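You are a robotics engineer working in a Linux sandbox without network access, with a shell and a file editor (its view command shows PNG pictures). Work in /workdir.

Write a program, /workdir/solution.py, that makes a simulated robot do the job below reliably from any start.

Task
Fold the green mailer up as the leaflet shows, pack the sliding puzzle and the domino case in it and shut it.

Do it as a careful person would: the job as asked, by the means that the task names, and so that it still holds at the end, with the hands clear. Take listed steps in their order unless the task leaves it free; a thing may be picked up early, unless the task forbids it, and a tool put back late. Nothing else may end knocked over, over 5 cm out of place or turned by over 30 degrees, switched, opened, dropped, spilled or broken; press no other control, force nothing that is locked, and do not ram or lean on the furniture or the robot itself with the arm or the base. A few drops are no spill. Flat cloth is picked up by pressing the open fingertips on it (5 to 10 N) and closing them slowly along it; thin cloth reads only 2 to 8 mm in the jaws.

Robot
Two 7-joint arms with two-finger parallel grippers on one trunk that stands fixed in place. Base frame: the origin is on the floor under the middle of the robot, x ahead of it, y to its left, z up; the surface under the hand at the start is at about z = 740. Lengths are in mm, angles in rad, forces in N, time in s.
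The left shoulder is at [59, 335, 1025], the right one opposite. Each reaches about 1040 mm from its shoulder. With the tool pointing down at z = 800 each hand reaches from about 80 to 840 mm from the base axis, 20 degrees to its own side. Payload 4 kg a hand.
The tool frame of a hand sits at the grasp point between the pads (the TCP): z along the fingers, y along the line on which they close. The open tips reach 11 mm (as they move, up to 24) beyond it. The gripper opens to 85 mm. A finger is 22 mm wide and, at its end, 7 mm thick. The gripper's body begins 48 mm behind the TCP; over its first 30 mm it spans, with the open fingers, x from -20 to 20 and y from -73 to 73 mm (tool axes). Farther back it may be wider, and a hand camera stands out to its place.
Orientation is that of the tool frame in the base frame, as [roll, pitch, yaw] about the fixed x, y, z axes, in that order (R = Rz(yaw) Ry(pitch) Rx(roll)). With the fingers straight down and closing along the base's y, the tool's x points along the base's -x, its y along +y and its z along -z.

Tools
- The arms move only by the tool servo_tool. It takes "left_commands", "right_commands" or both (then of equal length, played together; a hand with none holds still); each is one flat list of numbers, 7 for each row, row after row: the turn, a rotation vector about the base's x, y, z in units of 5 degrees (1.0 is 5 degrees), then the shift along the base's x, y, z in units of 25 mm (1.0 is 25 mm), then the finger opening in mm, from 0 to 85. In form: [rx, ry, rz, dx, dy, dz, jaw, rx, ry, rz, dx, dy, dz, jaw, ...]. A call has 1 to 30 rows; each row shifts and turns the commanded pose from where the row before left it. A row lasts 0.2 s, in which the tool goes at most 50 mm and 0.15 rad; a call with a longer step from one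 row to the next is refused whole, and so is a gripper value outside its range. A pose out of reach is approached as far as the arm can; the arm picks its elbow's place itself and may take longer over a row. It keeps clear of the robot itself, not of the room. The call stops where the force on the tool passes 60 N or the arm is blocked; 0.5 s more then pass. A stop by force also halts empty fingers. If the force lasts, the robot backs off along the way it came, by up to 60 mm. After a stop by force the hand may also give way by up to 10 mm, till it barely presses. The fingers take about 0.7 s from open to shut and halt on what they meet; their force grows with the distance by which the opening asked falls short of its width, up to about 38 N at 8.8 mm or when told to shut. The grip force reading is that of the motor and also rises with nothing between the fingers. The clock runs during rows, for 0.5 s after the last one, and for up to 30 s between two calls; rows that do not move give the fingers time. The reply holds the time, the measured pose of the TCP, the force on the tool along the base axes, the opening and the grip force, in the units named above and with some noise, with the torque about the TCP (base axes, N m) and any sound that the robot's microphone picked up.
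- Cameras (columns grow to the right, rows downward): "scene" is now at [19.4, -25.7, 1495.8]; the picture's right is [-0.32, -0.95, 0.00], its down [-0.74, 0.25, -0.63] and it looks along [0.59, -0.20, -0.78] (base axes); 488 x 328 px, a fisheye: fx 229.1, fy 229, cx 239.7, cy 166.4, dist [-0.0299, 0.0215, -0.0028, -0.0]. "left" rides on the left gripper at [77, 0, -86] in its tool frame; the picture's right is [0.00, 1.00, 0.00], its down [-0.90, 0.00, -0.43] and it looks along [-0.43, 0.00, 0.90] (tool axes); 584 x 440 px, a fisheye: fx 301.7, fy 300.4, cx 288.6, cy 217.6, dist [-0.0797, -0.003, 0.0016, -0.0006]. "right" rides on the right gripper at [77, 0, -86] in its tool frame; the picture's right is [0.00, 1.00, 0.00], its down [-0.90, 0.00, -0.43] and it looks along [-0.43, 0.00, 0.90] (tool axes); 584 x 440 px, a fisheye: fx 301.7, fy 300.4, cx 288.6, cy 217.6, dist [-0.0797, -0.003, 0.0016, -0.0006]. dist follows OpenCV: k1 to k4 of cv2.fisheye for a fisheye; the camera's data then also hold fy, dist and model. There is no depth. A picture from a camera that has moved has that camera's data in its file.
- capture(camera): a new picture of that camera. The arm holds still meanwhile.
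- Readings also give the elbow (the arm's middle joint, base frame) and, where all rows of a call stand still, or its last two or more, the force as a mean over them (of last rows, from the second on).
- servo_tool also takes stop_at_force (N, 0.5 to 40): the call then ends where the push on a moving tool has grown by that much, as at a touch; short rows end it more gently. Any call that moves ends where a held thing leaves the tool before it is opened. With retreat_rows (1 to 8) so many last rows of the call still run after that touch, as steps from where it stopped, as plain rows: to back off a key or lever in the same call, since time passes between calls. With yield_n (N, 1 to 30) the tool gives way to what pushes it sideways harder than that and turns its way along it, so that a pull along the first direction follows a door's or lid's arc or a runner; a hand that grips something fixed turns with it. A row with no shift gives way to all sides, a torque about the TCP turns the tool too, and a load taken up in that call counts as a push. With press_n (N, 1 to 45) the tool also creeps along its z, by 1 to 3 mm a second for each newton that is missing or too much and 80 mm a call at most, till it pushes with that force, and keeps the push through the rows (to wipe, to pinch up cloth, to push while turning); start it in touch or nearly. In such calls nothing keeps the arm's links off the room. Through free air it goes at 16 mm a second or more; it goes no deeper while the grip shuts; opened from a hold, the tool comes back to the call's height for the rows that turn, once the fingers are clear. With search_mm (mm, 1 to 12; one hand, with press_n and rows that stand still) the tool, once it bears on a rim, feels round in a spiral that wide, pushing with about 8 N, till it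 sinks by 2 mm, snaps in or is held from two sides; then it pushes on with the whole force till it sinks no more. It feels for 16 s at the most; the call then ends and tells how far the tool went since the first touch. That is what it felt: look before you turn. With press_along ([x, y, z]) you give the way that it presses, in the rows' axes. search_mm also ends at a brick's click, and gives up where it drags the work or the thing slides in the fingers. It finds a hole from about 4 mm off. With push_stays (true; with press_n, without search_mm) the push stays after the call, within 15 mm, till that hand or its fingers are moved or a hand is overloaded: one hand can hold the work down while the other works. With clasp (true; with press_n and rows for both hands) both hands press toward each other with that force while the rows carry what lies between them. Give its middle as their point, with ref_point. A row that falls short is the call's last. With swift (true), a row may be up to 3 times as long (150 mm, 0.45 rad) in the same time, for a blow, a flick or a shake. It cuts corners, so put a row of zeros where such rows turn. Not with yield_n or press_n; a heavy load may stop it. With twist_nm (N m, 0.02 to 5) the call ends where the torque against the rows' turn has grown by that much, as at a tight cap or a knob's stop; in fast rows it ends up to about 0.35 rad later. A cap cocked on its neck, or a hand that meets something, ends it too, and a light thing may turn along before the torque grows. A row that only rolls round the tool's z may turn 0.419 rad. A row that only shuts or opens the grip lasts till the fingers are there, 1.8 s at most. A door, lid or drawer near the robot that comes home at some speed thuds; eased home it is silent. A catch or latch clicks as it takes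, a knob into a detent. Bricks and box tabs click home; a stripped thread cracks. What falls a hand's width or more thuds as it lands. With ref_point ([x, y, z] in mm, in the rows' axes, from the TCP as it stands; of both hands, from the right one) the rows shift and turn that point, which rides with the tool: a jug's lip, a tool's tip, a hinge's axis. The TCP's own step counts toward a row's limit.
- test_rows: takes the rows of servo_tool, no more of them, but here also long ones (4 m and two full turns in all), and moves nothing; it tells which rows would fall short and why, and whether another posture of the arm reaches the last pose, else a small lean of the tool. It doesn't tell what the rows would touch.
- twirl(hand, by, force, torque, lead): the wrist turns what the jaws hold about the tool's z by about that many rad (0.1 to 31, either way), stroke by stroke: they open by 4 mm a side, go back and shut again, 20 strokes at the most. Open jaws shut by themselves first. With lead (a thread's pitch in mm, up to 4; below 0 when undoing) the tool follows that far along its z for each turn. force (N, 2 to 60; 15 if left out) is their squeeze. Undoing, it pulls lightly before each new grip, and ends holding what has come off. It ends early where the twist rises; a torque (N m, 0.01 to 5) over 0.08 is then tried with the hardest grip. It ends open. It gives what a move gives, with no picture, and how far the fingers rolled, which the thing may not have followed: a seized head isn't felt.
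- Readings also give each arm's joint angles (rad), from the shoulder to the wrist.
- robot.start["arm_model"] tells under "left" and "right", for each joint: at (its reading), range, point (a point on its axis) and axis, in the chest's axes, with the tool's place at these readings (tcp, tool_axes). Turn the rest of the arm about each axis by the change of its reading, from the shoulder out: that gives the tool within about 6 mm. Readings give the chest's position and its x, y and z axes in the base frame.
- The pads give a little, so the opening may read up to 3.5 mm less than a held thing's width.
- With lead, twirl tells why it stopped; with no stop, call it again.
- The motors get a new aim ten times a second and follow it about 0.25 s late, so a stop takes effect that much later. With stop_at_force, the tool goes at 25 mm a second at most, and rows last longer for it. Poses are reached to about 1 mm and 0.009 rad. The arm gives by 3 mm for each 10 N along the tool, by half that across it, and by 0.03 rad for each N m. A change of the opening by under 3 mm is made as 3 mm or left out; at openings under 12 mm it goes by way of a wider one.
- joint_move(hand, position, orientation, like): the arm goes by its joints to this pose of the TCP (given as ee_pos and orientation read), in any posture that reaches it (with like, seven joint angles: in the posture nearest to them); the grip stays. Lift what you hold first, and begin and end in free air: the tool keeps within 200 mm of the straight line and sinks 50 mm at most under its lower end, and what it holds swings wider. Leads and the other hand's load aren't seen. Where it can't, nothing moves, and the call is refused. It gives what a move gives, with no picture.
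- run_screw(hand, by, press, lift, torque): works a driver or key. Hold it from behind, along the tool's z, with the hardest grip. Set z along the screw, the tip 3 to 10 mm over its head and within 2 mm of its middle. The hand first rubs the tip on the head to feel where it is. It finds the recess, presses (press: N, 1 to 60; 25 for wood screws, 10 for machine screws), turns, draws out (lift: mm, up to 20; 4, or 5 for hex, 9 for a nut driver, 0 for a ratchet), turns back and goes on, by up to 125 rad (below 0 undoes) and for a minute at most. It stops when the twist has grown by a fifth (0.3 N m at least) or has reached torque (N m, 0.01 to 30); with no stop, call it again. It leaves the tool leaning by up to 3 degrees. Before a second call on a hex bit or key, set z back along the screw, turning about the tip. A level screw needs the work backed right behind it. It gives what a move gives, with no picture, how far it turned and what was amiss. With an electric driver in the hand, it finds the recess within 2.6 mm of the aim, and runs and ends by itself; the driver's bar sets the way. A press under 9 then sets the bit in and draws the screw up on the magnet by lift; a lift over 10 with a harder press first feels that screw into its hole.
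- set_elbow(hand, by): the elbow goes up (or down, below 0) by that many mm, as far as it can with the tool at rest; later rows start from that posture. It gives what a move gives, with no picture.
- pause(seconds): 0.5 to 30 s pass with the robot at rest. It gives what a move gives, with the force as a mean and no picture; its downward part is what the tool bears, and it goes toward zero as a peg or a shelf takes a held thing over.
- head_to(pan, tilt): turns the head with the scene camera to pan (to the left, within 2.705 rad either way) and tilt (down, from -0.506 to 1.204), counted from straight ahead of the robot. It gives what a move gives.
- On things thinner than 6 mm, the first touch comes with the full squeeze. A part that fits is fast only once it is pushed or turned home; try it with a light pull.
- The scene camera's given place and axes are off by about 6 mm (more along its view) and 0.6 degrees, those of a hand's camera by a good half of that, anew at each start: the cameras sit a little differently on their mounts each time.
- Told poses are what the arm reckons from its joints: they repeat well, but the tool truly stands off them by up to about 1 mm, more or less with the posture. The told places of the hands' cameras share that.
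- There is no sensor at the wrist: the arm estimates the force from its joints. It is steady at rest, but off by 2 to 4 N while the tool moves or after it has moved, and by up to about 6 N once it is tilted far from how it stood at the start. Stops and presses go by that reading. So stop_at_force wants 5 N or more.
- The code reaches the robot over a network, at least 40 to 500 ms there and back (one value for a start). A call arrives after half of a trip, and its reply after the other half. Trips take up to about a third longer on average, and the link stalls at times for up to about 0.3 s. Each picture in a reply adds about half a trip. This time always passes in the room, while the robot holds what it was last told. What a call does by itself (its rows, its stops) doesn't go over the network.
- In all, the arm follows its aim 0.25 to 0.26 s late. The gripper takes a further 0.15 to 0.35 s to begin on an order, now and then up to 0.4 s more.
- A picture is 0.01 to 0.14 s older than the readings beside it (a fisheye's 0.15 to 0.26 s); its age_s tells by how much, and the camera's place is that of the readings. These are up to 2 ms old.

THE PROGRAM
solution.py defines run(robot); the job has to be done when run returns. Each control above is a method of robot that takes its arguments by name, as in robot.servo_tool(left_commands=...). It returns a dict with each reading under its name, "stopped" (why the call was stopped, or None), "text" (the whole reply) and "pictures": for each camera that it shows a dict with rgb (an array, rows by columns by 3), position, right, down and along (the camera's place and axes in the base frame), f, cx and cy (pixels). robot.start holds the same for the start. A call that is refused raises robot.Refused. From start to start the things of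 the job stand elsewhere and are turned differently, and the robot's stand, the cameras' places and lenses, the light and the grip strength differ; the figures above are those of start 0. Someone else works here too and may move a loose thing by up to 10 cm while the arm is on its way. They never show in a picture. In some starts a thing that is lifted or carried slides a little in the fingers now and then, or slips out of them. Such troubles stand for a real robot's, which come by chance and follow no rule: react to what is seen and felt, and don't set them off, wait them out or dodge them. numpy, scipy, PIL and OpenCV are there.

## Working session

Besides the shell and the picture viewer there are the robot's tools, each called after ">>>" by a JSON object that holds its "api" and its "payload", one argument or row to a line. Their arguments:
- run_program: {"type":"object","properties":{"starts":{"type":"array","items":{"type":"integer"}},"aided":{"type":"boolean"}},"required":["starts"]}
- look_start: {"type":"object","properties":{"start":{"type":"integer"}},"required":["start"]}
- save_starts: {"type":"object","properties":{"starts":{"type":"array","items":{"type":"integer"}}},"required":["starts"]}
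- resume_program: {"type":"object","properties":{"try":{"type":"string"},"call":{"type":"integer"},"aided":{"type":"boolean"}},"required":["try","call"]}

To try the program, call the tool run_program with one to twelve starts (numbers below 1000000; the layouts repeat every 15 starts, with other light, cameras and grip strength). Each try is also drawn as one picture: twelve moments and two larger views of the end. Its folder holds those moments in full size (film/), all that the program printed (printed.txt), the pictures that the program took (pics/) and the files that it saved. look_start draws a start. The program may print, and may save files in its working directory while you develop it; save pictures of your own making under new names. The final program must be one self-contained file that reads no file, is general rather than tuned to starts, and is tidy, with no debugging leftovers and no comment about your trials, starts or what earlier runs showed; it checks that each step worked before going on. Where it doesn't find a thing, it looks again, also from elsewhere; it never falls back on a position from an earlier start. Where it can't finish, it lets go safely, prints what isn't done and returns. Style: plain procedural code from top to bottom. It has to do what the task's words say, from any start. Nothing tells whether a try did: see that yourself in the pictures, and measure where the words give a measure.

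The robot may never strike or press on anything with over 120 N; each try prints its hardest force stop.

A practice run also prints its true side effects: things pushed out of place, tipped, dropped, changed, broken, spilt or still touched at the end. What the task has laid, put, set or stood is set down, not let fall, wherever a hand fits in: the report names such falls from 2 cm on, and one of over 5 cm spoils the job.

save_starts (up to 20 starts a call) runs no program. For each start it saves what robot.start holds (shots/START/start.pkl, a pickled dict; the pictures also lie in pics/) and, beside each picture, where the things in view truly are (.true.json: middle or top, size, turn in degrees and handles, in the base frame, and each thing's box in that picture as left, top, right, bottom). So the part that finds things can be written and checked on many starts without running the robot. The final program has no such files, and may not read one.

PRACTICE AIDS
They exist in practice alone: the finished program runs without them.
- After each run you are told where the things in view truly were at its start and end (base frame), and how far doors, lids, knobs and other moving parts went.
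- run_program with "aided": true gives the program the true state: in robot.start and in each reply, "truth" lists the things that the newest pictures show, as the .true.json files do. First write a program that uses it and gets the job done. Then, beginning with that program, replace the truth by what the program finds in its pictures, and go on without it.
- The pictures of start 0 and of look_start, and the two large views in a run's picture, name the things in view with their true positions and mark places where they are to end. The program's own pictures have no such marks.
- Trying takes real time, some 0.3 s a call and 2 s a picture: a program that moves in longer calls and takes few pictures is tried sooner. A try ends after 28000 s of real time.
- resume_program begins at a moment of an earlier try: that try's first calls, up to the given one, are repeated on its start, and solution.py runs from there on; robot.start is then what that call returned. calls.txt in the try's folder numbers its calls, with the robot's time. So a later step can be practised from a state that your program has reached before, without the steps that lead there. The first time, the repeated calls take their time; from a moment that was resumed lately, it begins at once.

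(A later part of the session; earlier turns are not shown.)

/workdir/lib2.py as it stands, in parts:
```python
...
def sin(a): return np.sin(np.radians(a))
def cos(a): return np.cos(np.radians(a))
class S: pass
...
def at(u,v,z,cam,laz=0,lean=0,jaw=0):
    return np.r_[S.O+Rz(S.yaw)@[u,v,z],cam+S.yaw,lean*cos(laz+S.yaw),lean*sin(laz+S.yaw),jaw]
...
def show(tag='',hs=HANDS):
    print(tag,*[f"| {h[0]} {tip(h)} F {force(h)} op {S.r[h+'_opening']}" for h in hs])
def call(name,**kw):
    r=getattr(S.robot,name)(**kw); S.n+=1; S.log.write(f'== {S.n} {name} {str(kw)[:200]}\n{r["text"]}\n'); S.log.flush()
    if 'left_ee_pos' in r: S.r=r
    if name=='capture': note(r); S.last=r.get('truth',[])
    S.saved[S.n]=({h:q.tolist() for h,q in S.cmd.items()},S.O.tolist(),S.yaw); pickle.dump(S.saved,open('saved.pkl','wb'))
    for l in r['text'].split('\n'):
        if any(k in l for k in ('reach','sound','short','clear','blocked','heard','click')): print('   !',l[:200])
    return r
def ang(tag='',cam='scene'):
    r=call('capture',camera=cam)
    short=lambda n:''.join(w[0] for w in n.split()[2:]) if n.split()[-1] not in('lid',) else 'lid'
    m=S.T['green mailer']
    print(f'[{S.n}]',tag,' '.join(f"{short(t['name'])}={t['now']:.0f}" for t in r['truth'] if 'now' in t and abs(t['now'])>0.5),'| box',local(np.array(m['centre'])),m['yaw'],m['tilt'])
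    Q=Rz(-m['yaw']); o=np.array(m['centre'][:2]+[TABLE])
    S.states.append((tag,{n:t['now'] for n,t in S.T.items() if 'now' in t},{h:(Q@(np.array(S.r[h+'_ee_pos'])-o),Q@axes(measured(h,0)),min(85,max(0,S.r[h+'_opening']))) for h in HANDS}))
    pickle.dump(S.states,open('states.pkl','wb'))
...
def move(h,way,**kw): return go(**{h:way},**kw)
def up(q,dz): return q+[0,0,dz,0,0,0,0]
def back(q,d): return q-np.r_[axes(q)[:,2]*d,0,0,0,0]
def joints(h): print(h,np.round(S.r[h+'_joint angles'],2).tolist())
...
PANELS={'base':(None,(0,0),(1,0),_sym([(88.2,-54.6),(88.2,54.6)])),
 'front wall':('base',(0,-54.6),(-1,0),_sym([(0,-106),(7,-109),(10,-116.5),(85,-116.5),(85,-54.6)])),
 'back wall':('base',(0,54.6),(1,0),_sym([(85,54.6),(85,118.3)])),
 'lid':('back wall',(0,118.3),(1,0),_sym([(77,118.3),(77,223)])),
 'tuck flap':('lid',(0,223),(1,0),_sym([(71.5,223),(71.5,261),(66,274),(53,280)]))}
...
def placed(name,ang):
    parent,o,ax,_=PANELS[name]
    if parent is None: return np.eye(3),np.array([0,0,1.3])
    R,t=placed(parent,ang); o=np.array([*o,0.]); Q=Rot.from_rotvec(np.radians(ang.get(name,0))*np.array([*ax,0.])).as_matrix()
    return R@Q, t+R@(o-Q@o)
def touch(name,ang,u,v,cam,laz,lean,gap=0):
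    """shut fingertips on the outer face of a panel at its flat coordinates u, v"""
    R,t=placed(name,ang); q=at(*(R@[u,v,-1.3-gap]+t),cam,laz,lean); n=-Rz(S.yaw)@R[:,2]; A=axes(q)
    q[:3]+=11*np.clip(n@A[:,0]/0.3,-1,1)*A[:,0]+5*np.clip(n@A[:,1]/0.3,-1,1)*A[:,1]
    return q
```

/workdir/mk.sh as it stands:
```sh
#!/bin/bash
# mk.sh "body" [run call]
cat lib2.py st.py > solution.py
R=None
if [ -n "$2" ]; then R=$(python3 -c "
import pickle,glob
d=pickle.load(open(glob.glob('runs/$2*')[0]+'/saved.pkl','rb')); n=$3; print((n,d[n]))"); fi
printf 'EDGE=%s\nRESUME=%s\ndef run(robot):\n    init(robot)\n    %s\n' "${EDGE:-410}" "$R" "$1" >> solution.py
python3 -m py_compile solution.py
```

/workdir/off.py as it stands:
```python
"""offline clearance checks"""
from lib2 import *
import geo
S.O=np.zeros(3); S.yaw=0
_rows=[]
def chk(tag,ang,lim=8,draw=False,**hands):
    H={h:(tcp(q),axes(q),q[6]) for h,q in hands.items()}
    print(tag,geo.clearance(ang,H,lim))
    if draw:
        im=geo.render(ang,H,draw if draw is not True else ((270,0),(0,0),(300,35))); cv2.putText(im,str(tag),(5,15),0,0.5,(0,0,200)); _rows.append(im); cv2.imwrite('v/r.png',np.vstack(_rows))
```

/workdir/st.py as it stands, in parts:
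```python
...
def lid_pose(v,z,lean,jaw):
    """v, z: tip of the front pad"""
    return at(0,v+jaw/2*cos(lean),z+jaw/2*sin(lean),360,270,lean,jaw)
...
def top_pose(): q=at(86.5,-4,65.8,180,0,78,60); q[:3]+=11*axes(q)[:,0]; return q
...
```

```bash
cd /workdir && python3 -c "
import cv2,numpy as np
ims=[cv2.imread(f'runs/039_start4/pics/{n}_right.png') for n in (318,321,323,325,327,329,331,333,336)]
ims=[cv2.resize(i[0:400,60:520],(430,374)) for i in ims]
cv2.imwrite('v/m.png',np.vstack([np.hstack(ims[i:i+3]) for i in (0,3,6)]))"
```

```text
(no output)
```

View /workdir/v/m.png

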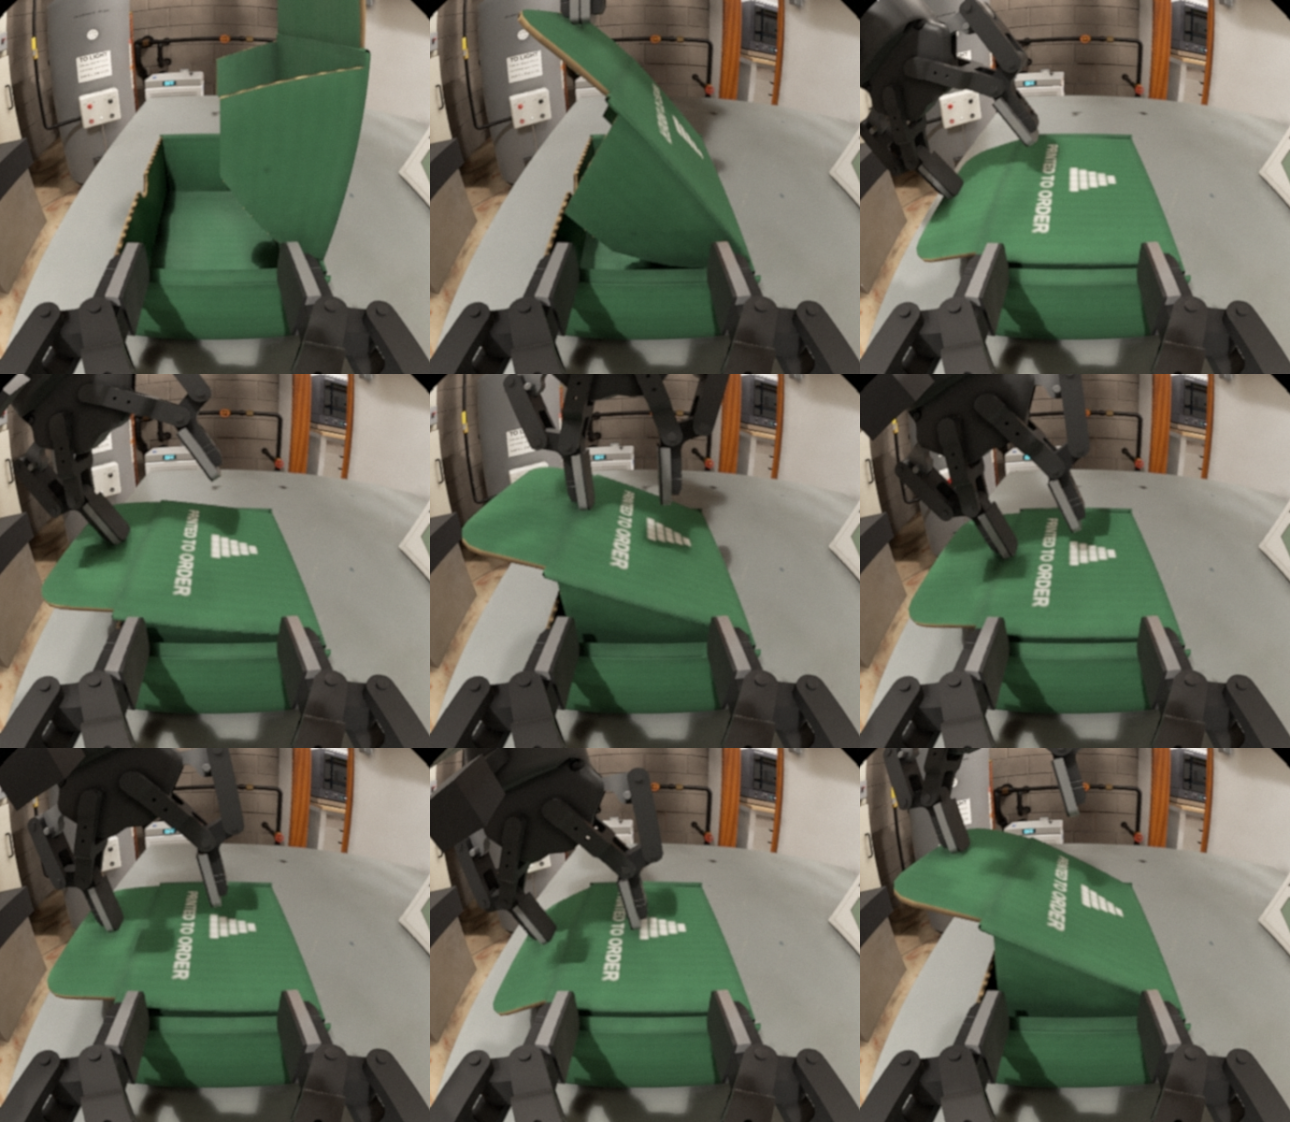

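```bash
cd /workdir
cat >> st.py <<'E'
def tuck_push(l,t,r,lean): return touch('tuck flap',{'back wall':90,'lid':l,'tuck flap':t},0,223+r,360,270,lean)
SHUT=[(-112,125,16,85),(-108,62,16,85),(-98,62,17,85),(-88,63,21,85),(-71,65,22,85),(-58,68,20,85),(-46,68,18,85),(-46,68,16,66),(-46,68,15,52),(-60,68,10,55),(-68,65,0,45)]
def stage_j():
    W=[lid_pose(80,212,0,0),lid_pose(55,212,0,0)]+[tuck_push(*k) for k in [(20,3,42,0),(40,6,42,0),(60,10,42,0),(88,15,44,10),(88,35,46,20),(86,52,47,30),(83,68,47,38)]]
    move('left',[at(-150,90,270,360),at(0,85,260,360),W[0]])
    move('left',W[1:6],step=15); move('left',W[6:8],step=8); show('rim'); ang('rim','right'); move('left',W[8],step=5); show('rim'); call('pause',seconds=3); ang('rim','right')
    move('left',[W[7],W[6],W[5],tuck_push(75,15,44,10),tuck_push(55,15,44,10)],step=12); move('left',lid_pose(-112,160,16,85)); ang('free','right')
    W=[lid_pose(*k) for k in SHUT]
    for a,b in ((0,2),(2,4),(4,6),(6,7),(7,8),(8,9),(9,11)):
        move('left',W[a:b],step=8); show(b-1); ang(b-1,'right')
    move('left',up(S.cmd['left'],80)); ang('free','right'); call('pause',seconds=20); ang('free','right')
E
python3 - <<'E'
from off import *
exec(open('st.py').read())
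A={n:90 for n in PANELS if n!='base'}; A['left lid wing']=A['right lid wing']=99
for k,(l,t) in [((88,35,46,20),(88,35)),((83,68,47,38),(83,68))]:
    A['lid']=l;A['tuck flap']=t; chk(k,A,6,((0,0),),left=tuck_push(*k))
for i,(l,t) in [(1,(76,35)),(4,(61,78)),(6,(52,107)),(8,(72,100))]:
    A['lid']=l;A['tuck flap']=t; chk(i,A,6,False,left=lid_pose(*SHUT[i]))
E
./mk.sh "stage_j()" 039 265
```

```text
(88, 35, 46, 20) l.pad-tf:0 l.fol-tf:5
(83, 68, 47, 38) l.pad-tf:0 l.fol-tf:4
1 l.pad-l:-1
4 l.pad-l:4 l.pad-tf:-0 l.fol-tf:6
6 l.pad-fw:4 l.pad-tf:-0 l.palm-tf:5
8 l.pad-l:-0 l.pad-tf:-1 l.fol-tf:4
```

>>> {"api": "resume_program", "payload": {
  "try": "039_start4",
  "call": 265,
  "aided": true
}}

```text
start 4: the program ran to its end; ended at 644 s after 29 calls; force stops 0; side effects: order box lid is still touched; order box right side is still touched; order box flap is still touched; picture: runs/040_start4/film.png
truly, at the start (base frame, mm): green mailer middle [556.0, 120.0, 741.0], turned -83.0 degrees; sliding puzzle middle [480.0, -189.0, 754.0], turned -114.0 degrees; green mailer inside top [560.0, 120.0, 743.0], turned -83.0 degrees; domino case middle [573.0, -239.0, 754.0], turned -121.0 degrees; order board middle [529.0, -215.0, 742.0], turned -118.0 degrees; green mailer left outer wall middle [542.0, 239.0, 741.0], turned to -0.0 degrees (shut 90.0, open 0.0); green mailer left front ear middle [459.0, 218.0, 741.0], turned to -0.0 degrees (shut 90.0, open 0.0); green mailer front wall middle [471.0, 109.0, 741.0], turned to 0.0 degrees (shut 90.0, open 0.0); green mailer left wall top middle [537.0, 274.0, 741.0], turned to 0.0 degrees (shut 90.0, open 0.0); green mailer left back ear middle [627.0, 238.0, 741.0], turned to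 0.0 degrees (shut 90.0, open 0.0); green mailer left inner wall middle [533.0, 308.0, 741.0], turned to 0.0 degrees (shut 90.0, open 0.0); green mailer back wall middle [642.0, 131.0, 741.0], turned to -0.0 degrees (shut 90.0, open 0.0); green mailer right inner wall middle [580.0, -68.0, 741.0], turned to 0.0 degrees (shut 90.0, open 0.0); green mailer right wall top middle [575.0, -34.0, 741.0], turned to 0.0 degrees (shut 90.0, open 0.0); green mailer right front ear middle [486.0, 1.0, 741.0], turned to -0.0 degrees (shut 90.0, open 0.0); green mailer right outer wall middle [571.0, 1.0, 741.0], turned to -0.0 degrees (shut 90.0, open 0.0)
truly, at the end (base frame, mm): green mailer middle [551.0, 162.0, 742.0], turned -90.0 degrees; sliding puzzle middle [480.0, -189.0, 754.0], turned -114.0 degrees; green mailer inside top [555.0, 162.0, 743.0], turned -90.0 degrees; domino case middle [573.0, -239.0, 754.0], turned -121.0 degrees; green mailer tuck flap middle [526.0, 162.0, 909.0], turned to 8.9 degrees (shut 90.0, open 0.0); green mailer right wall top middle [552.0, 77.0, 805.0], turned to 87.6 degrees (shut 90.0, open 0.0); green mailer right lid wing middle [559.0, 88.0, 834.0], turned to 98.8 degrees (shut 90.0, open 0.0); green mailer right outer wall middle [552.0, 74.0, 773.0], turned to 90.3 degrees (shut 90.0, open 0.0); green mailer right inner wall middle [552.0, 81.0, 774.0], turned to 91.7 degrees (shut 90.0, open 0.0); green mailer lid middle [577.0, 162.0, 847.0], turned to 38.6 degrees (shut 90.0, open 0.0); green mailer left lid wing middle [558.0, 235.0, 834.0], turned to 99.2 degrees (shut 90.0, open 0.0); green mailer back wall middle [607.0, 162.0, 773.0], turned to 87.7 degrees (shut 90.0, open 0.0); green mailer left wall top middle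 [551.0, 247.0, 804.0], turned to 92.7 degrees (shut 90.0, open 0.0); green mailer front wall middle [497.0, 161.0, 773.0], turned to 90.5 degrees (shut 90.0, open 0.0); green mailer left inner wall middle [551.0, 243.0, 773.0], turned to 86.6 degrees (shut 90.0, open 0.0); green mailer left outer wall middle [551.0, 250.0, 773.0], turned to 89.6 degrees (shut 90.0, open 0.0)
truly, parts that move: green mailer left outer wall turns from 90 (shut) to 0 (open) degrees: -0 at the start, -0 to 89.6 on the way, 89.6 at the end; green mailer left front ear turns from 90 (shut) to 0 (open) degrees: -0 at the start, -0 to 89.5 on the way, 89.5 at the end; green mailer front wall turns from 90 (shut) to 0 (open) degrees: 0 at the start, 0 to 91.2 on the way, 90.5 at the end; green mailer left wall top turns from 90 (shut) to 0 (open) degrees: 0 at the start, 0 to 92.9 on the way, 92.7 at the end; green mailer left back ear turns from 90 (shut) to 0 (open) degrees: 0 at the start, 0 to 89.5 on the way, 89.5 at the end; green mailer left inner wall turns from 90 (shut) to 0 (open) degrees: 0 at the start, 0 to 86.6 on the way, 86.6 at the end; green mailer back wall turns from 90 (shut) to 0 (open) degrees: -0 at the start, -0 to 91.2 on the way, 87.7 at the end; green mailer right inner wall turns from 90 (shut) to 0 (open) degrees: 0 at the start, 0 to 91.7 on the way, 91.7 at the end
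rim | l [  0.1 -88.8  38.8] F [-0.8 -0.6  7.8] op 0.0 | r [84.3 -3.2 76.6] F [ 4.9 -1.4 12.7] op 59.8
[269] rim rwt=88 tf=44 rlw=99 row=90 riw=92 fw=91 lid=87 llw=99 bw=91 lwt=93 liw=86 low=90 | box [0. 0. 1.] -90.0 0
rim | l [ -0.5 -81.7  34.4] F [-0.7 -5.4  3.7] op 0.0 | r [84.5 -2.6 76.6] F [ 4.3 -1.6 12.5] op 59.8
[272] rim rwt=88 tf=54 rlw=99 fw=91 row=90 riw=92 lid=86 llw=99 bw=91 liw=86 lwt=93 low=90 | box [0. 2. 1.] -91.0 0
[275] free rwt=88 rlw=99 row=90 riw=92 tf=29 lid=53 fw=91 bw=91 llw=99 lwt=93 liw=86 low=90 | box [1. 2. 2.] -90.0 0
1 | l [ -0.1 -66.9  74.5] F [-0.5  2.2  2. ] op 85.3 | r [84.9 -2.8 76.6] F [ 4.9 -1.5 13.1] op 59.8
[277] 1 tf=29 rwt=88 rlw=99 row=90 riw=92 fw=91 lid=74 llw=99 lwt=93 liw=86 low=90 bw=91 | box [1. 1. 1.] -90.0 0
3 | l [ -0.2 -47.9  77.9] F [-0.9  1.1 -0.5] op 85.3 | r [84.9 -2.8 76.6] F [ 5.  -1.4 13.2] op 59.8
[279] 3 rwt=88 tf=29 rlw=99 row=90 riw=92 fw=91 lid=65 llw=99 lwt=93 liw=86 low=90 bw=91 | box [1. 1. 1.] -90.0 0
5 | l [ -0.2 -19.9  86. ] F [-0.6 -6.   4.3] op 86.4 | r [84.9 -2.6 76.6] F [ 4.6 -1.6 12.4] op 59.8
[281] 5 rwt=88 rlw=99 tf=54 lid=55 row=90 riw=92 rbe=89 fw=91 llw=99 lwt=93 bw=85 liw=86 low=90 | box [1. 2. 1.] -91.0 0
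6 | l [ 0.  -6.  83.8] F [-0.2 -4.7  2.3] op 86.4 | r [84.9 -2.5 76.7] F [ 4.6 -1.6 12.5] op 59.8
[283] 6 rwt=88 rlw=99 lid=45 tf=76 row=90 riw=92 fw=91 llw=99 lwt=93 bw=86 liw=86 lfe=90 low=90 | box [1. 2. 1.] -91.0 0
7 | l [-0.4 -4.9 89.5] F [-0.9  9.3  9.8] op 72.1 | r [85.  -3.4 76.8] F [ 4.7 -3.6 13.9] op 60.5
[285] 7 rwt=88 lid=33 rlw=99 tf=91 row=90 riw=92 llw=99 fw=91 lwt=93 bw=91 liw=86 low=90 | box [-0. -1.  1.] -90.0 0
8 | l [-1.4 -5.4 94.2] F [-1.4 14.4 16.8] op 62.9 | r [85.1 -6.5 74.9] F [ 6.6 -4.9 12.7] op 60.5
[287] 8 rwt=88 lid=26 tf=100 rlw=99 row=90 riw=92 llw=99 bw=91 fw=90 lwt=93 liw=86 low=90 | box [ -1. -13.   1.] -89.0 0
10 | l [ -0.8 -30.8  98.2] F [-5.1  6.8 35.6] op 81.9 | r [85.7 -6.4 74.5] F [ 6.4 -2.7 10.4] op 60.9
[289] 10 rwt=88 lid=30 rlw=99 tf=77 row=90 riw=92 llw=99 fw=90 lwt=93 bw=91 liw=86 low=90 | box [ -0. -22.   1.] -88.0 0
   ! stopped in row 2 (left hand): the held thing left the tool; the commanded pose is now the measured one
[292] free tf=6 rwt=88 rlw=99 row=90 riw=92 lid=42 llw=99 bw=86 lwt=93 fw=90 liw=87 low=90 | box [ -4. -27.   6.] -89.0 3
[294] free tf=9 rwt=88 rlw=99 row=90 riw=92 lid=39 llw=99 bw=88 lwt=93 fw=90 liw=87 low=90 | box [ -3. -25.   2.] -90.0 0
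```

```bash
cd /workdir && ls runs/040_start4/pics/*.png | tail -12 && python3 -c "
import cv2,numpy as np,glob
fs=sorted(glob.glob('runs/040_start4/pics/*_right.png'))[-12:]
ims=[cv2.imread(f) for f in fs[2:11]]
ims=[cv2.resize(i[0:400,60:520],(430,374)) for i in ims]
cv2.imwrite('v/m.png',np.vstack([np.hstack(ims[i:i+3]) for i in (0,3,6)]))"
```

```text
runs/040_start4/pics/324_right.png
runs/040_start4/pics/327_right.png
runs/040_start4/pics/330_right.png
runs/040_start4/pics/332_right.png
runs/040_start4/pics/334_right.png
runs/040_start4/pics/336_right.png
runs/040_start4/pics/338_right.png
runs/040_start4/pics/340_right.png
runs/040_start4/pics/342_right.png
runs/040_start4/pics/344_right.png
runs/040_start4/pics/348_right.png
runs/040_start4/pics/350_right.png
```

View /workdir/v/m.png

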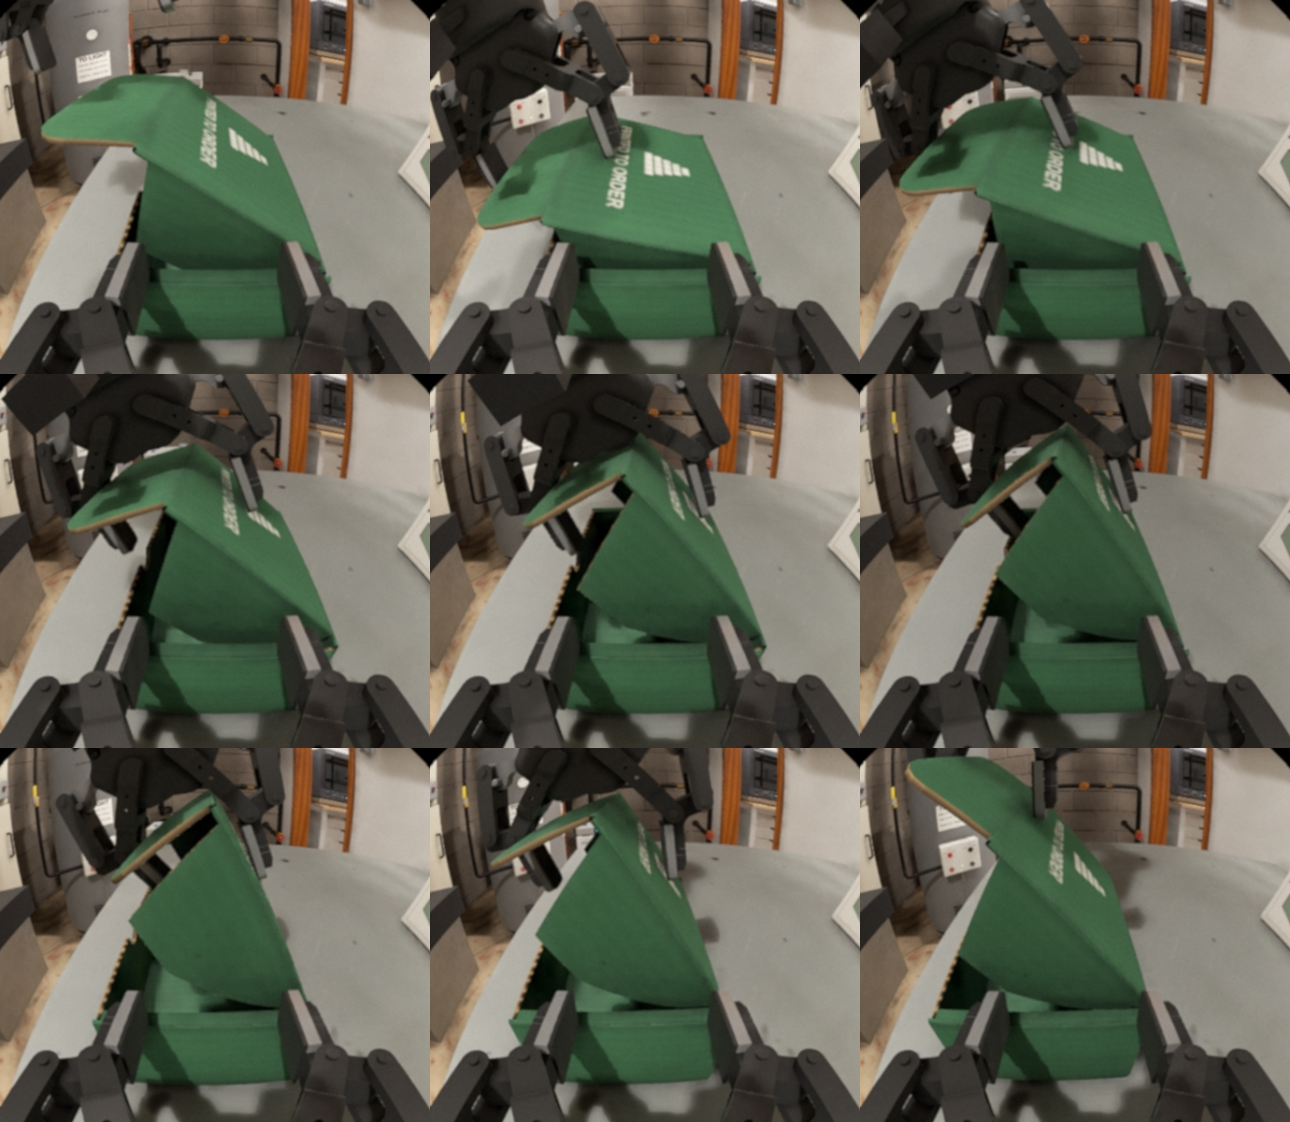

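```bash
cd /workdir
python3 - <<'E'
s=open('/workdir/st.py').read()
s=s[:s.index('def tuck_push')]
s+='''def tuck_push(l,t,r,lean,gap=0): return touch('tuck flap',{'back wall':90,'lid':l,'tuck flap':t},0,223+r,360,270,lean,gap)
def stage_j():
    f0=np.array([0,0,0.]); move('right',up(S.cmd['right'],-7),step=3)
    W=[lid_pose(80,212,0,0),lid_pose(55,212,0,0)]+[tuck_push(*k) for k in [(20,3,42,0),(40,6,42,0),(60,10,42,0),(88,15,44,10),(88,35,46,20,-3),(86,52,47,30,-5),(83,68,47,38,-6),(80,80,47,40,-7)]]
    move('left',[at(-150,90,270,360),at(0,85,260,360),W[0]])
    move('left',W[1:6],step=15); move('left',W[6:8],step=8); move('left',W[8],step=5); show('rim'); ang('rim','right'); move('left',W[9],step=4); show('rim'); call('pause',seconds=3); ang('rim','right')
    W=[tuck_push(*k) for k in [(80,60,45,38),(66,48,42,35),(64,70,42,35,-1),(59,92,42,35,-3),(53,108,42,35,-4),(60,109,42,35,-4),(66,108,41,35,-4)]]
    for a,b in ((0,2),(2,3),(3,4),(4,5),(5,6),(6,7)):
        move('left',W[a:b],step=6); show(b-1); ang(b-1,'right')
    move('left',[at(0,-62,72,360,270,35),at(0,-75,130,360,270,20),at(0,-30,135,360)],step=12); ang('in','right')
    move('left',[at(0,-30,100,360),at(0,-38,75,360)],step=12); show('down'); ang('down','right'); move('left',at(0,-40,62,360),step=3); show('home'); ang('home','right')
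    move('left',up(S.cmd['left'],80)); ang('free','right'); call('pause',seconds=20); ang('free','right')
'''
open('/workdir/st.py','w').write(s)
E
./mk.sh "stage_j()" 039 265
```

```text
(no output)
```

>>> {"api": "resume_program", "payload": {
  "try": "039_start4",
  "call": 265,
  "aided": true
}}

```text
start 4: the program ran to its end; ended at 643 s after 31 calls; force stops 0; side effects: order box right side is still touched; order box right roll is still touched; picture: runs/041_start4/film.png
truly, at the start (base frame, mm): green mailer middle [556.0, 120.0, 741.0], turned -83.0 degrees; sliding puzzle middle [480.0, -189.0, 754.0], turned -114.0 degrees; green mailer inside top [560.0, 120.0, 743.0], turned -83.0 degrees; domino case middle [573.0, -239.0, 754.0], turned -121.0 degrees; order board middle [529.0, -215.0, 742.0], turned -118.0 degrees; green mailer left outer wall middle [542.0, 239.0, 741.0], turned to -0.0 degrees (shut 90.0, open 0.0); green mailer left front ear middle [459.0, 218.0, 741.0], turned to -0.0 degrees (shut 90.0, open 0.0); green mailer front wall middle [471.0, 109.0, 741.0], turned to 0.0 degrees (shut 90.0, open 0.0); green mailer left wall top middle [537.0, 274.0, 741.0], turned to 0.0 degrees (shut 90.0, open 0.0); green mailer left back ear middle [627.0, 238.0, 741.0], turned to 0.0 degrees (shut 90.0, open 0.0); green mailer left inner wall middle [533.0, 308.0, 741.0], turned to 0.0 degrees (shut 90.0, open 0.0); green mailer back wall middle [642.0, 131.0, 741.0], turned to -0.0 degrees (shut 90.0, open 0.0); green mailer right inner wall middle [580.0, -68.0, 741.0], turned to 0.0 degrees (shut 90.0, open 0.0); green mailer right wall top middle [575.0, -34.0, 741.0], turned to 0.0 degrees (shut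 90.0, open 0.0); green mailer right front ear middle [486.0, 1.0, 741.0], turned to -0.0 degrees (shut 90.0, open 0.0); green mailer right outer wall middle [571.0, 1.0, 741.0], turned to -0.0 degrees (shut 90.0, open 0.0)
truly, at the end (base frame, mm): green mailer middle [583.0, 157.0, 741.0], turned -93.0 degrees; sliding puzzle middle [480.0, -189.0, 754.0], turned -114.0 degrees; green mailer inside top [587.0, 157.0, 743.0], turned -93.0 degrees; domino case middle [573.0, -239.0, 754.0], turned -121.0 degrees; green mailer right wall top middle [579.0, 73.0, 805.0], turned to 87.9 degrees (shut 90.0, open 0.0); green mailer right lid wing middle [577.0, 84.0, 817.0], turned to 98.9 degrees (shut 90.0, open 0.0); green mailer tuck flap middle [524.0, 160.0, 871.0], turned to 27.4 degrees (shut 90.0, open 0.0); green mailer right outer wall middle [579.0, 69.0, 773.0], turned to 90.4 degrees (shut 90.0, open 0.0); green mailer lid middle [594.0, 157.0, 836.0], turned to 53.2 degrees (shut 90.0, open 0.0); green mailer front wall middle [529.0, 160.0, 773.0], turned to 90.6 degrees (shut 90.0, open 0.0); green mailer left lid wing middle [584.0, 230.0, 817.0], turned to 99.3 degrees (shut 90.0, open 0.0); green mailer back wall middle [637.0, 155.0, 773.0], turned to 90.8 degrees (shut 90.0, open 0.0); green mailer left wall top middle [587.0, 242.0, 804.0], turned to 92.8 degrees (shut 90.0, open 0.0); green mailer left inner wall middle [587.0, 238.0, 773.0], turned to 86.5 degrees (shut 90.0, open 0.0); green mailer left outer wall middle [587.0, 246.0, 773.0], turned to 89.6 degrees (shut 90.0, open 0.0); order board middle [529.0, -215.0, 742.0], turned -118.0 degrees
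truly, parts that move: green mailer left outer wall turns from 90 (shut) to 0 (open) degrees: -0 at the start, -0 to 89.6 on the way, 89.6 at the end; green mailer left front ear turns from 90 (shut) to 0 (open) degrees: -0 at the start, -0 to 89.5 on the way, 89.5 at the end; green mailer front wall turns from 90 (shut) to 0 (open) degrees: 0 at the start, 0 to 91.3 on the way, 90.6 at the end; green mailer left wall top turns from 90 (shut) to 0 (open) degrees: 0 at the start, 0 to 92.8 on the way, 92.8 at the end; green mailer left back ear turns from 90 (shut) to 0 (open) degrees: 0 at the start, 0 to 0 on the way, 0 at the end; green mailer left inner wall turns from 90 (shut) to 0 (open) degrees: 0 at the start, 0 to 86.5 on the way, 86.5 at the end; green mailer back wall turns from 90 (shut) to 0 (open) degrees: -0 at the start, -0 to 91.3 on the way, 90.8 at the end; green mailer right inner wall turns from 90 (shut) to 0 (open) degrees: 0 at the start, 0 to 0 on the way, 0 at the end
rim | l [ -0.2 -78.4  33. ] F [ -0.4 -11.5   6.9] op 0.0 | r [84.6 -2.4 76.6] F [ 5.9 -1.4 21.3] op 60.5
[271] rim rwt=88 tf=58 fw=91 rlw=99 row=90 lid=86 llw=99 liw=86 bw=91 lwt=93 low=90 | box [1. 2. 1.] -91.0 0
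rim | l [ -1.3 -70.7  32.6] F [ -1.7 -10.4   3.2] op 0.0 | r [85.  -0.1 76.6] F [ 4.8  1.5 21.5] op 59.8
[274] rim rwt=88 tf=64 fw=91 rlw=99 row=90 lid=85 llw=99 liw=86 bw=91 lwt=93 low=90 | box [2. 8. 1.] -93.0 0
1 | l [ -0.  -77.7  94.5] F [ 0.1  0.3 -1.6] op 0.0 | r [85.1 -0.1 76.5] F [ 5.   1.7 21.7] op 59.8
[276] 1 rwt=88 tf=38 rlw=99 row=90 fw=91 lid=68 bw=91 llw=99 lwt=93 liw=86 low=90 | box [2. 8. 2.] -93.0 0
2 | l [  0.4 -72.4  80.9] F [-0.3  0.4  0.8] op 0.0 | r [85.1 -0.1 76.6] F [ 5.   1.9 21.6] op 59.8
[278] 2 rwt=88 tf=39 rlw=99 row=90 fw=91 lid=74 llw=99 bw=91 lwt=93 liw=86 low=90 | box [2. 7. 1.] -92.0 0
3 | l [ -0.7 -58.9  79.4] F [-1.1 -1.   0.4] op 0.0 | r [85.3 -0.3 76.5] F [ 5.3  2.1 21.3] op 60.5
[280] 3 rwt=88 tf=38 rlw=99 row=90 fw=91 lid=78 llw=99 lwt=93 bw=91 liw=86 low=90 | box [2. 7. 1.] -92.0 0
4 | l [ -0.3 -45.3  84.9] F [ 0.8 -1.3  0.3] op 0.0 | r [85.3 -0.3 76.5] F [ 5.5  1.8 21.3] op 60.5
[282] 4 rwt=88 tf=37 rlw=99 row=90 fw=91 lid=79 llw=99 lwt=93 bw=91 liw=86 low=90 | box [2. 7. 1.] -92.0 0
5 | l [ -0.4 -46.   73.2] F [0.8 1.  0.6] op 0.0 | r [85.3 -0.4 76.5] F [ 5.4  2.1 21.1] op 60.5
[284] 5 rwt=88 tf=36 rlw=99 row=90 fw=91 lid=85 llw=99 lwt=93 liw=86 bw=91 low=90 | box [2. 7. 1.] -92.0 0
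6 | l [ -0.2 -46.1  68.5] F [-1.2  0.7  8. ] op 0.0 | r [85.3 -0.4 76.5] F [ 5.5  2.1 21.1] op 60.5
[286] 6 rwt=88 tf=35 rlw=99 row=90 fw=91 lid=87 llw=99 lwt=93 liw=86 low=90 bw=91 | box [2. 7. 1.] -92.0 0
[288] in rwt=88 rlw=99 tf=35 row=90 lid=53 llw=99 fw=91 bw=91 lwt=93 liw=86 low=90 | box [2. 7. 2.] -92.0 0
down | l [ -0.1 -37.8  74.9] F [0.8 1.9 2.1] op 0.0 | r [85.3 -0.5 76.5] F [ 5.3  2.1 21.1] op 60.5
[290] down rwt=88 rlw=99 row=90 tf=35 lid=84 fw=91 llw=99 lwt=93 liw=86 bw=91 low=90 | box [2. 7. 1.] -92.0 0
home | l [ -0.1 -38.4  68.3] F [ 0.6 -0.  13.8] op 0.0 | r [85.3 -0.5 76.4] F [ 5.2  2.4 20.9] op 60.5
[292] home rwt=88 rlw=99 row=90 tf=26 lid=87 fw=91 llw=99 lwt=93 liw=86 low=90 bw=91 | box [2. 7. 1.] -92.0 0
[294] free rwt=88 rlw=99 tf=27 row=90 lid=53 llw=99 fw=91 bw=91 lwt=93 liw=86 low=90 | box [2. 7. 2.] -92.0 0
[296] free rwt=88 rlw=99 tf=27 row=90 lid=53 fw=91 llw=99 bw=91 lwt=93 liw=86 low=90 | box [2. 7. 1.] -93.0 0
```

```bash
cd /workdir
python3 - <<'E'
s=open('/workdir/st.py').read()
s=s[:s.index('def tuck_push')]
s+='''def lid_point(name,l,t,y,off=0):
    R,o=placed(name,{'back wall':90,'lid':l,'tuck flap':t}); return (R@[0,y,-off]+o)[1:]
def tuck_grip(l,t,jaw=0,r=24): return at(0,*lid_point('tuck flap',l,t,223+r),360,270,l+t,jaw)
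def tuck_vee(l,t,r=38,rl=35,gap=0):
    a=lid_point('tuck flap',l,t,223+r,1.3+gap); d=lid_point('lid',l,t,223-rl,1.3)-a
    return lid_pose(*a,np.degrees(np.arctan2(d[1],d[0])),np.linalg.norm(d))
def prebend(h='left'):
    q=tuck_grip(0,0,60); move(h,[at(-150,70,290,360,jaw=60),up(q,80),q]); move(h,[tuck_grip(0,0,w) for w in (30,10,0,0,0,0)]); show('grip')
    move(h,[tuck_grip(-t*25/118,t) for t in np.linspace(0,118,9)[1:]],step=15); show('deep'); joints(h); call('pause',seconds=4); ang('deep','right')
    move(h,[tuck_grip(l,t) for l,t in ((-20,95),(-10,72))],step=15); move(h,[tuck_grip(-10,72,40)]*4); move(h,back(S.cmd[h],60)); ang('free','right')
def shut(h='left'):
    move(h,[at(0,0,270,360,jaw=85),lid_pose(20,235,0,85),lid_pose(20,150,0,85)])
    W=[tuck_vee(l,66,gap=14,rl=rl) for l,rl in ((15,30),(35,32),(52,35))]
    move(h,W,step=12); show('lid'); ang('lid','right')
    for k in ([(52,66),(52,88),(52,110)],[(59,110)],[(67,109)]):
        move(h,[tuck_vee(*a) for a in k],step=6); show(k[-1]); ang(k[-1],'right')
    b=lid_point('lid',70,0,223-35,1.3)
    move(h,[lid_pose(b[0]-60*cos(20),b[1]-60*sin(20),20,60)],step=6); ang('open','right')
    move(h,[lid_pose(-82,72,5,60)],step=8); show('down'); ang('down','right'); move(h,[lid_pose(-84,62,0,60)],step=3); show('home'); ang('home','right')
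    move('left',up(S.cmd['left'],80)); ang('free','right'); call('pause',seconds=20); ang('free','right')
'''
open('/workdir/st.py','w').write(s)
E
python3 - <<'E'
from off import *
exec(open('st.py').read())
A={n:90 for n in PANELS if n!='base'}; A['left lid wing']=A['right lid wing']=99
for l,t,q in [(-25,118,tuck_grip(-25,118)),(-12,66,lid_pose(20,150,0,85)),(15,66,tuck_vee(15,66,gap=14,rl=30)),(52,110,tuck_vee(52,110)),(67,109,tuck_vee(67,109))]:
    A['lid']=l;A['tuck flap']=t; print(q); chk((l,t),A,6,((0,0),),left=q,right=top_pose())
E
./mk.sh "prebend(); shut()" 039 265
```

```text
[  0.   74.9 158.6 360.   -0.  -93.    0. ]
(-25, 118) l.pad-tf:-1 l.fol-tf:5 r.pad-rwt:0 r.fol-rwt:5
[  0.   62.5 150.  360.   -0.   -0.   85. ]
(-12, 66) l.lnk-tf:5 r.pad-rwt:0 r.fol-rwt:5
[  0.   14.4 162.3 360.    0.   48.4  66.5]
(15, 66) l.pad-l:0 r.pad-rwt:0 r.fol-rwt:5
[  0.  -20.2 101.3 360.   -0.  -20.2  44.1]
(52, 110) l.pad-l:0 l.pad-tf:-0 r.pad-rwt:0 r.pad-rlw:4 r.fol-rwt:5
[  0.  -27.4  80.8 360.   -0.  -34.6  44.6]
(67, 109) l.pad-fw:2 l.pad-l:0 l.pad-tf:0 l.fol-fw:5 r.pad-rwt:0 r.pad-rlw:6 r.fol-rwt:5
```

```bash
cd /workdir && python3 - <<'E'
s=open('/workdir/st.py').read()
s=s.replace('''    move(h,[at(0,0,270,360,jaw=85),lid_pose(20,235,0,85),lid_pose(20,150,0,85)])
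    W=[tuck_vee(l,66,gap=14,rl=rl) for l,rl in ((15,30),(35,32),(52,35))]
''','''    move(h,[at(0,-40,260,360,270,45,85),lid_pose(15,245,0,85),lid_pose(15,154,0,85)])
    W=[lid_back(*k) for k in ((0,16,0,85),(20,20,0,85),(38,28,-4,85),(52,35,-12,85))]
''').replace('''    b=lid_point('lid',70,0,223-35,1.3)
    move(h,[lid_pose(b[0]-60*cos(20),b[1]-60*sin(20),20,60)],step=6)''','''    move(h,lid_back(70,35,20,62),step=6)''').replace('def prebend','''def lid_back(l,rl,lean,jaw): return lid_pose(*(lid_point('lid',l,0,223-rl,1.3)-[jaw*cos(lean),jaw*sin(lean)]),lean,jaw)
def prebend''')
open('/workdir/st.py','w').write(s)
E
python3 - <<'E'
from off import *
exec(open('st.py').read())
A={n:90 for n in PANELS if n!='base'}; A['left lid wing']=A['right lid wing']=99
for l,t,q in [(-12,66,lid_pose(15,154,0,85))]+[(k[0],66,lid_back(*k)) for k in ((0,16,0,85),(20,20,0,85),(38,28,-4,85),(52,35,-12,85))]+[(70,104,lid_back(70,35,20,62))]:
    A['lid']=l;A['tuck flap']=t; chk((l,t),A,8,False,left=q)
E
./mk.sh "prebend(); shut()" 039 265
```

```text
(-12, 66) 
(0, 66) l.pad-l:0 l.pad-tf:0 l.fol-l:7 l.fol-tf:7
(20, 66) l.pad-l:0 l.pad-tf:7
(38, 66) l.pad-l:0
(52, 66) l.pad-l:0
(70, 104) l.pad-l:0
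```

>>> {"api": "resume_program", "payload": {
  "try": "039_start4",
  "call": 265,
  "aided": true
}}

```text
start 4: the program ran to its end; ended at 646 s after 28 calls; force stops 0; side effects: order box right roll is still touched; picture: runs/042_start4/film.png
truly, at the start (base frame, mm): green mailer middle [556.0, 120.0, 741.0], turned -83.0 degrees; sliding puzzle middle [480.0, -189.0, 754.0], turned -114.0 degrees; green mailer inside top [560.0, 120.0, 743.0], turned -83.0 degrees; domino case middle [573.0, -239.0, 754.0], turned -121.0 degrees; order board middle [529.0, -215.0, 742.0], turned -118.0 degrees; green mailer left outer wall middle [542.0, 239.0, 741.0], turned to -0.0 degrees (shut 90.0, open 0.0); green mailer left front ear middle [459.0, 218.0, 741.0], turned to -0.0 degrees (shut 90.0, open 0.0); green mailer front wall middle [471.0, 109.0, 741.0], turned to 0.0 degrees (shut 90.0, open 0.0); green mailer left wall top middle [537.0, 274.0, 741.0], turned to 0.0 degrees (shut 90.0, open 0.0); green mailer left back ear middle [627.0, 238.0, 741.0], turned to 0.0 degrees (shut 90.0, open 0.0); green mailer left inner wall middle [533.0, 308.0, 741.0], turned to 0.0 degrees (shut 90.0, open 0.0); green mailer back wall middle [642.0, 131.0, 741.0], turned to -0.0 degrees (shut 90.0, open 0.0); green mailer right inner wall middle [580.0, -68.0, 741.0], turned to 0.0 degrees (shut 90.0, open 0.0); green mailer right wall top middle [575.0, -34.0, 741.0], turned to 0.0 degrees (shut 90.0, open 0.0); green mailer right front ear middle [486.0, 1.0, 741.0], turned to -0.0 degrees (shut 90.0, open 0.0); green mailer right outer wall middle [571.0, 1.0, 741.0], turned to -0.0 degrees (shut 90.0, open 0.0)
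truly, at the end (base frame, mm): green mailer middle [575.0, 159.0, 742.0], turned -90.0 degrees; sliding puzzle middle [480.0, -189.0, 754.0], turned -114.0 degrees; domino case middle [573.0, -239.0, 754.0], turned -121.0 degrees; green mailer right wall top middle [576.0, 74.0, 805.0], turned to 87.8 degrees (shut 90.0, open 0.0); green mailer right outer wall middle [576.0, 70.0, 773.0], turned to 89.6 degrees (shut 90.0, open 0.0); green mailer right lid wing middle [577.0, 86.0, 779.0], turned to 99.0 degrees (shut 90.0, open 0.0); green mailer lid middle [576.0, 159.0, 802.0], turned to 91.3 degrees (shut 90.0, open 0.0); green mailer tuck flap middle [524.0, 159.0, 772.0], turned to 88.3 degrees (shut 90.0, open 0.0); green mailer front wall middle [521.0, 159.0, 773.0], turned to 89.3 degrees (shut 90.0, open 0.0); green mailer back wall middle [629.0, 159.0, 773.0], turned to 91.0 degrees (shut 90.0, open 0.0); green mailer left wall top middle [575.0, 244.0, 804.0], turned to 92.8 degrees (shut 90.0, open 0.0); green mailer left lid wing middle [576.0, 232.0, 780.0], turned to 99.4 degrees (shut 90.0, open 0.0); green mailer left inner wall middle [575.0, 240.0, 773.0], turned to 86.5 degrees (shut 90.0, open 0.0); green mailer left outer wall middle [575.0, 247.0, 773.0], turned to 89.6 degrees (shut 90.0, open 0.0); order board middle [529.0, -215.0, 742.0], turned -118.0 degrees; mailer leaflet middle [966.0, 92.0, 873.0], turned -85.0 degrees
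truly, parts that move: green mailer left outer wall turns from 90 (shut) to 0 (open) degrees: -0 at the start, -0 to 89.6 on the way, 89.6 at the end; green mailer left front ear turns from 90 (shut) to 0 (open) degrees: -0 at the start, -0 to 89.5 on the way, 89.5 at the end; green mailer front wall turns from 90 (shut) to 0 (open) degrees: 0 at the start, 0 to 90.1 on the way, 89.3 at the end; green mailer left wall top turns from 90 (shut) to 0 (open) degrees: 0 at the start, 0 to 92.8 on the way, 92.8 at the end; green mailer left back ear turns from 90 (shut) to 0 (open) degrees: 0 at the start, 0 to 89.5 on the way, 89.5 at the end; green mailer left inner wall turns from 90 (shut) to 0 (open) degrees: 0 at the start, 0 to 86.5 on the way, 86.5 at the end; green mailer back wall turns from 90 (shut) to 0 (open) degrees: -0 at the start, -0 to 91.2 on the way, 91 at the end; green mailer right inner wall turns from 90 (shut) to 0 (open) degrees: 0 at the start, 0 to 91.5 on the way, 91.5 at the end
grip | l [  0.2  54.  194.3] F [-0.1  0.3  0.6] op 2.7 | r [84.3 -3.4 76.6] F [ 5.1 -1.9 12.8] op 59.8
deep | l [  1.5  73.5 160.9] F [ 0.9 -0.3  4.3] op 3.1 | r [84.4 -3.3 76.6] F [ 5.  -1.6 12.7] op 59.8
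left [0.53, 1.18, -0.05, 2.22, 2.58, 1.88, -1.67]
[270] deep tf=115 rwt=88 row=90 lid=-18 rlw=99 llw=100 fw=90 bw=86 lwt=93 lbe=90 liw=86 low=90 | box [0. 0. 1.] -90.0 0
[274] free rwt=88 row=90 riw=92 rlw=99 tf=67 fw=90 lid=-6 bw=89 llw=100 lwt=93 liw=86 lfe=90 | box [0. 0. 2.] -90.0 0
lid | l [ -0.4 -41.8 119.6] F [0.6 1.2 4.9] op 85.3 | r [84.5 -3.3 76.6] F [ 5.4 -1.8 12.7] op 59.8
[277] lid tf=66 rwt=88 rlw=99 row=90 riw=92 lid=48 llw=100 fw=90 lwt=93 bw=91 liw=86 low=90 | box [0. 0. 1.] -90.0 0
(52, 110) | l [  0.3 -21.3 102.8] F [-0.1 -1.   1.1] op 44.5 | r [84.5 -3.4 76.5] F [ 5.4 -1.7 12.9] op 59.8
[279] (52, 110) tf=110 rwt=88 rlw=99 lid=50 row=90 llw=100 fw=90 lwt=93 bw=91 liw=86 low=90 | box [0. 0. 1.] -90.0 0
(59, 110) | l [ -0.4 -24.6  92.6] F [-1.   2.  -0.5] op 44.9 | r [84.5 -3.4 76.5] F [ 5.3 -2.  13.1] op 59.8
[281] (59, 110) tf=111 rwt=88 rlw=99 lid=55 row=90 riw=92 fw=90 llw=100 lwt=93 liw=86 bw=91 low=90 | box [0. 0. 1.] -90.0 0
(67, 109) | l [  0.  -30.   80.7] F [-1.  -2.7  0. ] op 44.5 | r [84.5 -3.4 76.5] F [ 5.3 -2.1 13.1] op 59.8
[283] (67, 109) tf=108 rwt=88 rlw=99 lid=66 row=90 fw=90 llw=100 lwt=93 liw=86 bw=91 low=90 | box [0. 0. 1.] -90.0 0
[285] open tf=104 rwt=88 rlw=99 row=90 lid=65 fw=88 llw=99 lwt=93 liw=86 low=90 bw=91 | box [0. 0. 1.] -90.0 0
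down | l [ -0.  -52.2  75.4] F [1.5 0.1 3.5] op 59.2 | r [84.5 -3.4 76.5] F [ 5.6 -2.6 13.7] op 59.8
[287] down rwt=88 tf=98 rlw=99 row=90 lid=79 fw=89 llw=99 lwt=93 liw=86 low=90 bw=91 | box [0. 0. 1.] -90.0 0
home | l [ -0.1 -53.9  62.6] F [ 0.2 -1.1  4.2] op 59.2 | r [84.5 -3.4 76.6] F [ 5.6 -2.5 13.6] op 59.8
[289] home rwt=88 fw=89 row=90 tf=88 rlw=99 lid=91 llw=99 lwt=93 liw=86 low=90 bw=91 | box [0. 0. 1.] -90.0 0
[291] free rwt=88 row=90 rlw=99 lid=91 tf=88 fw=89 bw=91 lwt=93 llw=99 liw=86 low=90 | box [0. 0. 2.] -90.0 0
[293] free rwt=88 row=90 rlw=99 lid=91 tf=88 fw=89 bw=91 lwt=93 llw=99 liw=86 low=90 | box [-0. -1.  2.] -90.0 0
```

```bash
cd /workdir
cp st.py st_042.py; python3 -c "
import cv2,numpy as np,glob
fs=sorted(glob.glob('runs/042_start4/pics/*_right.png'))[-11:]
ims=[cv2.imread(f) for f in fs[:2]+fs[2:4]+fs[5:6]+fs[-1:]]
ims=[cv2.resize(i[0:400,60:520],(430,374)) for i in ims]
cv2.imwrite('v/m.png',np.vstack([np.hstack(ims[i:i+3]) for i in (0,3)]))"
```

```text
(no output)
```

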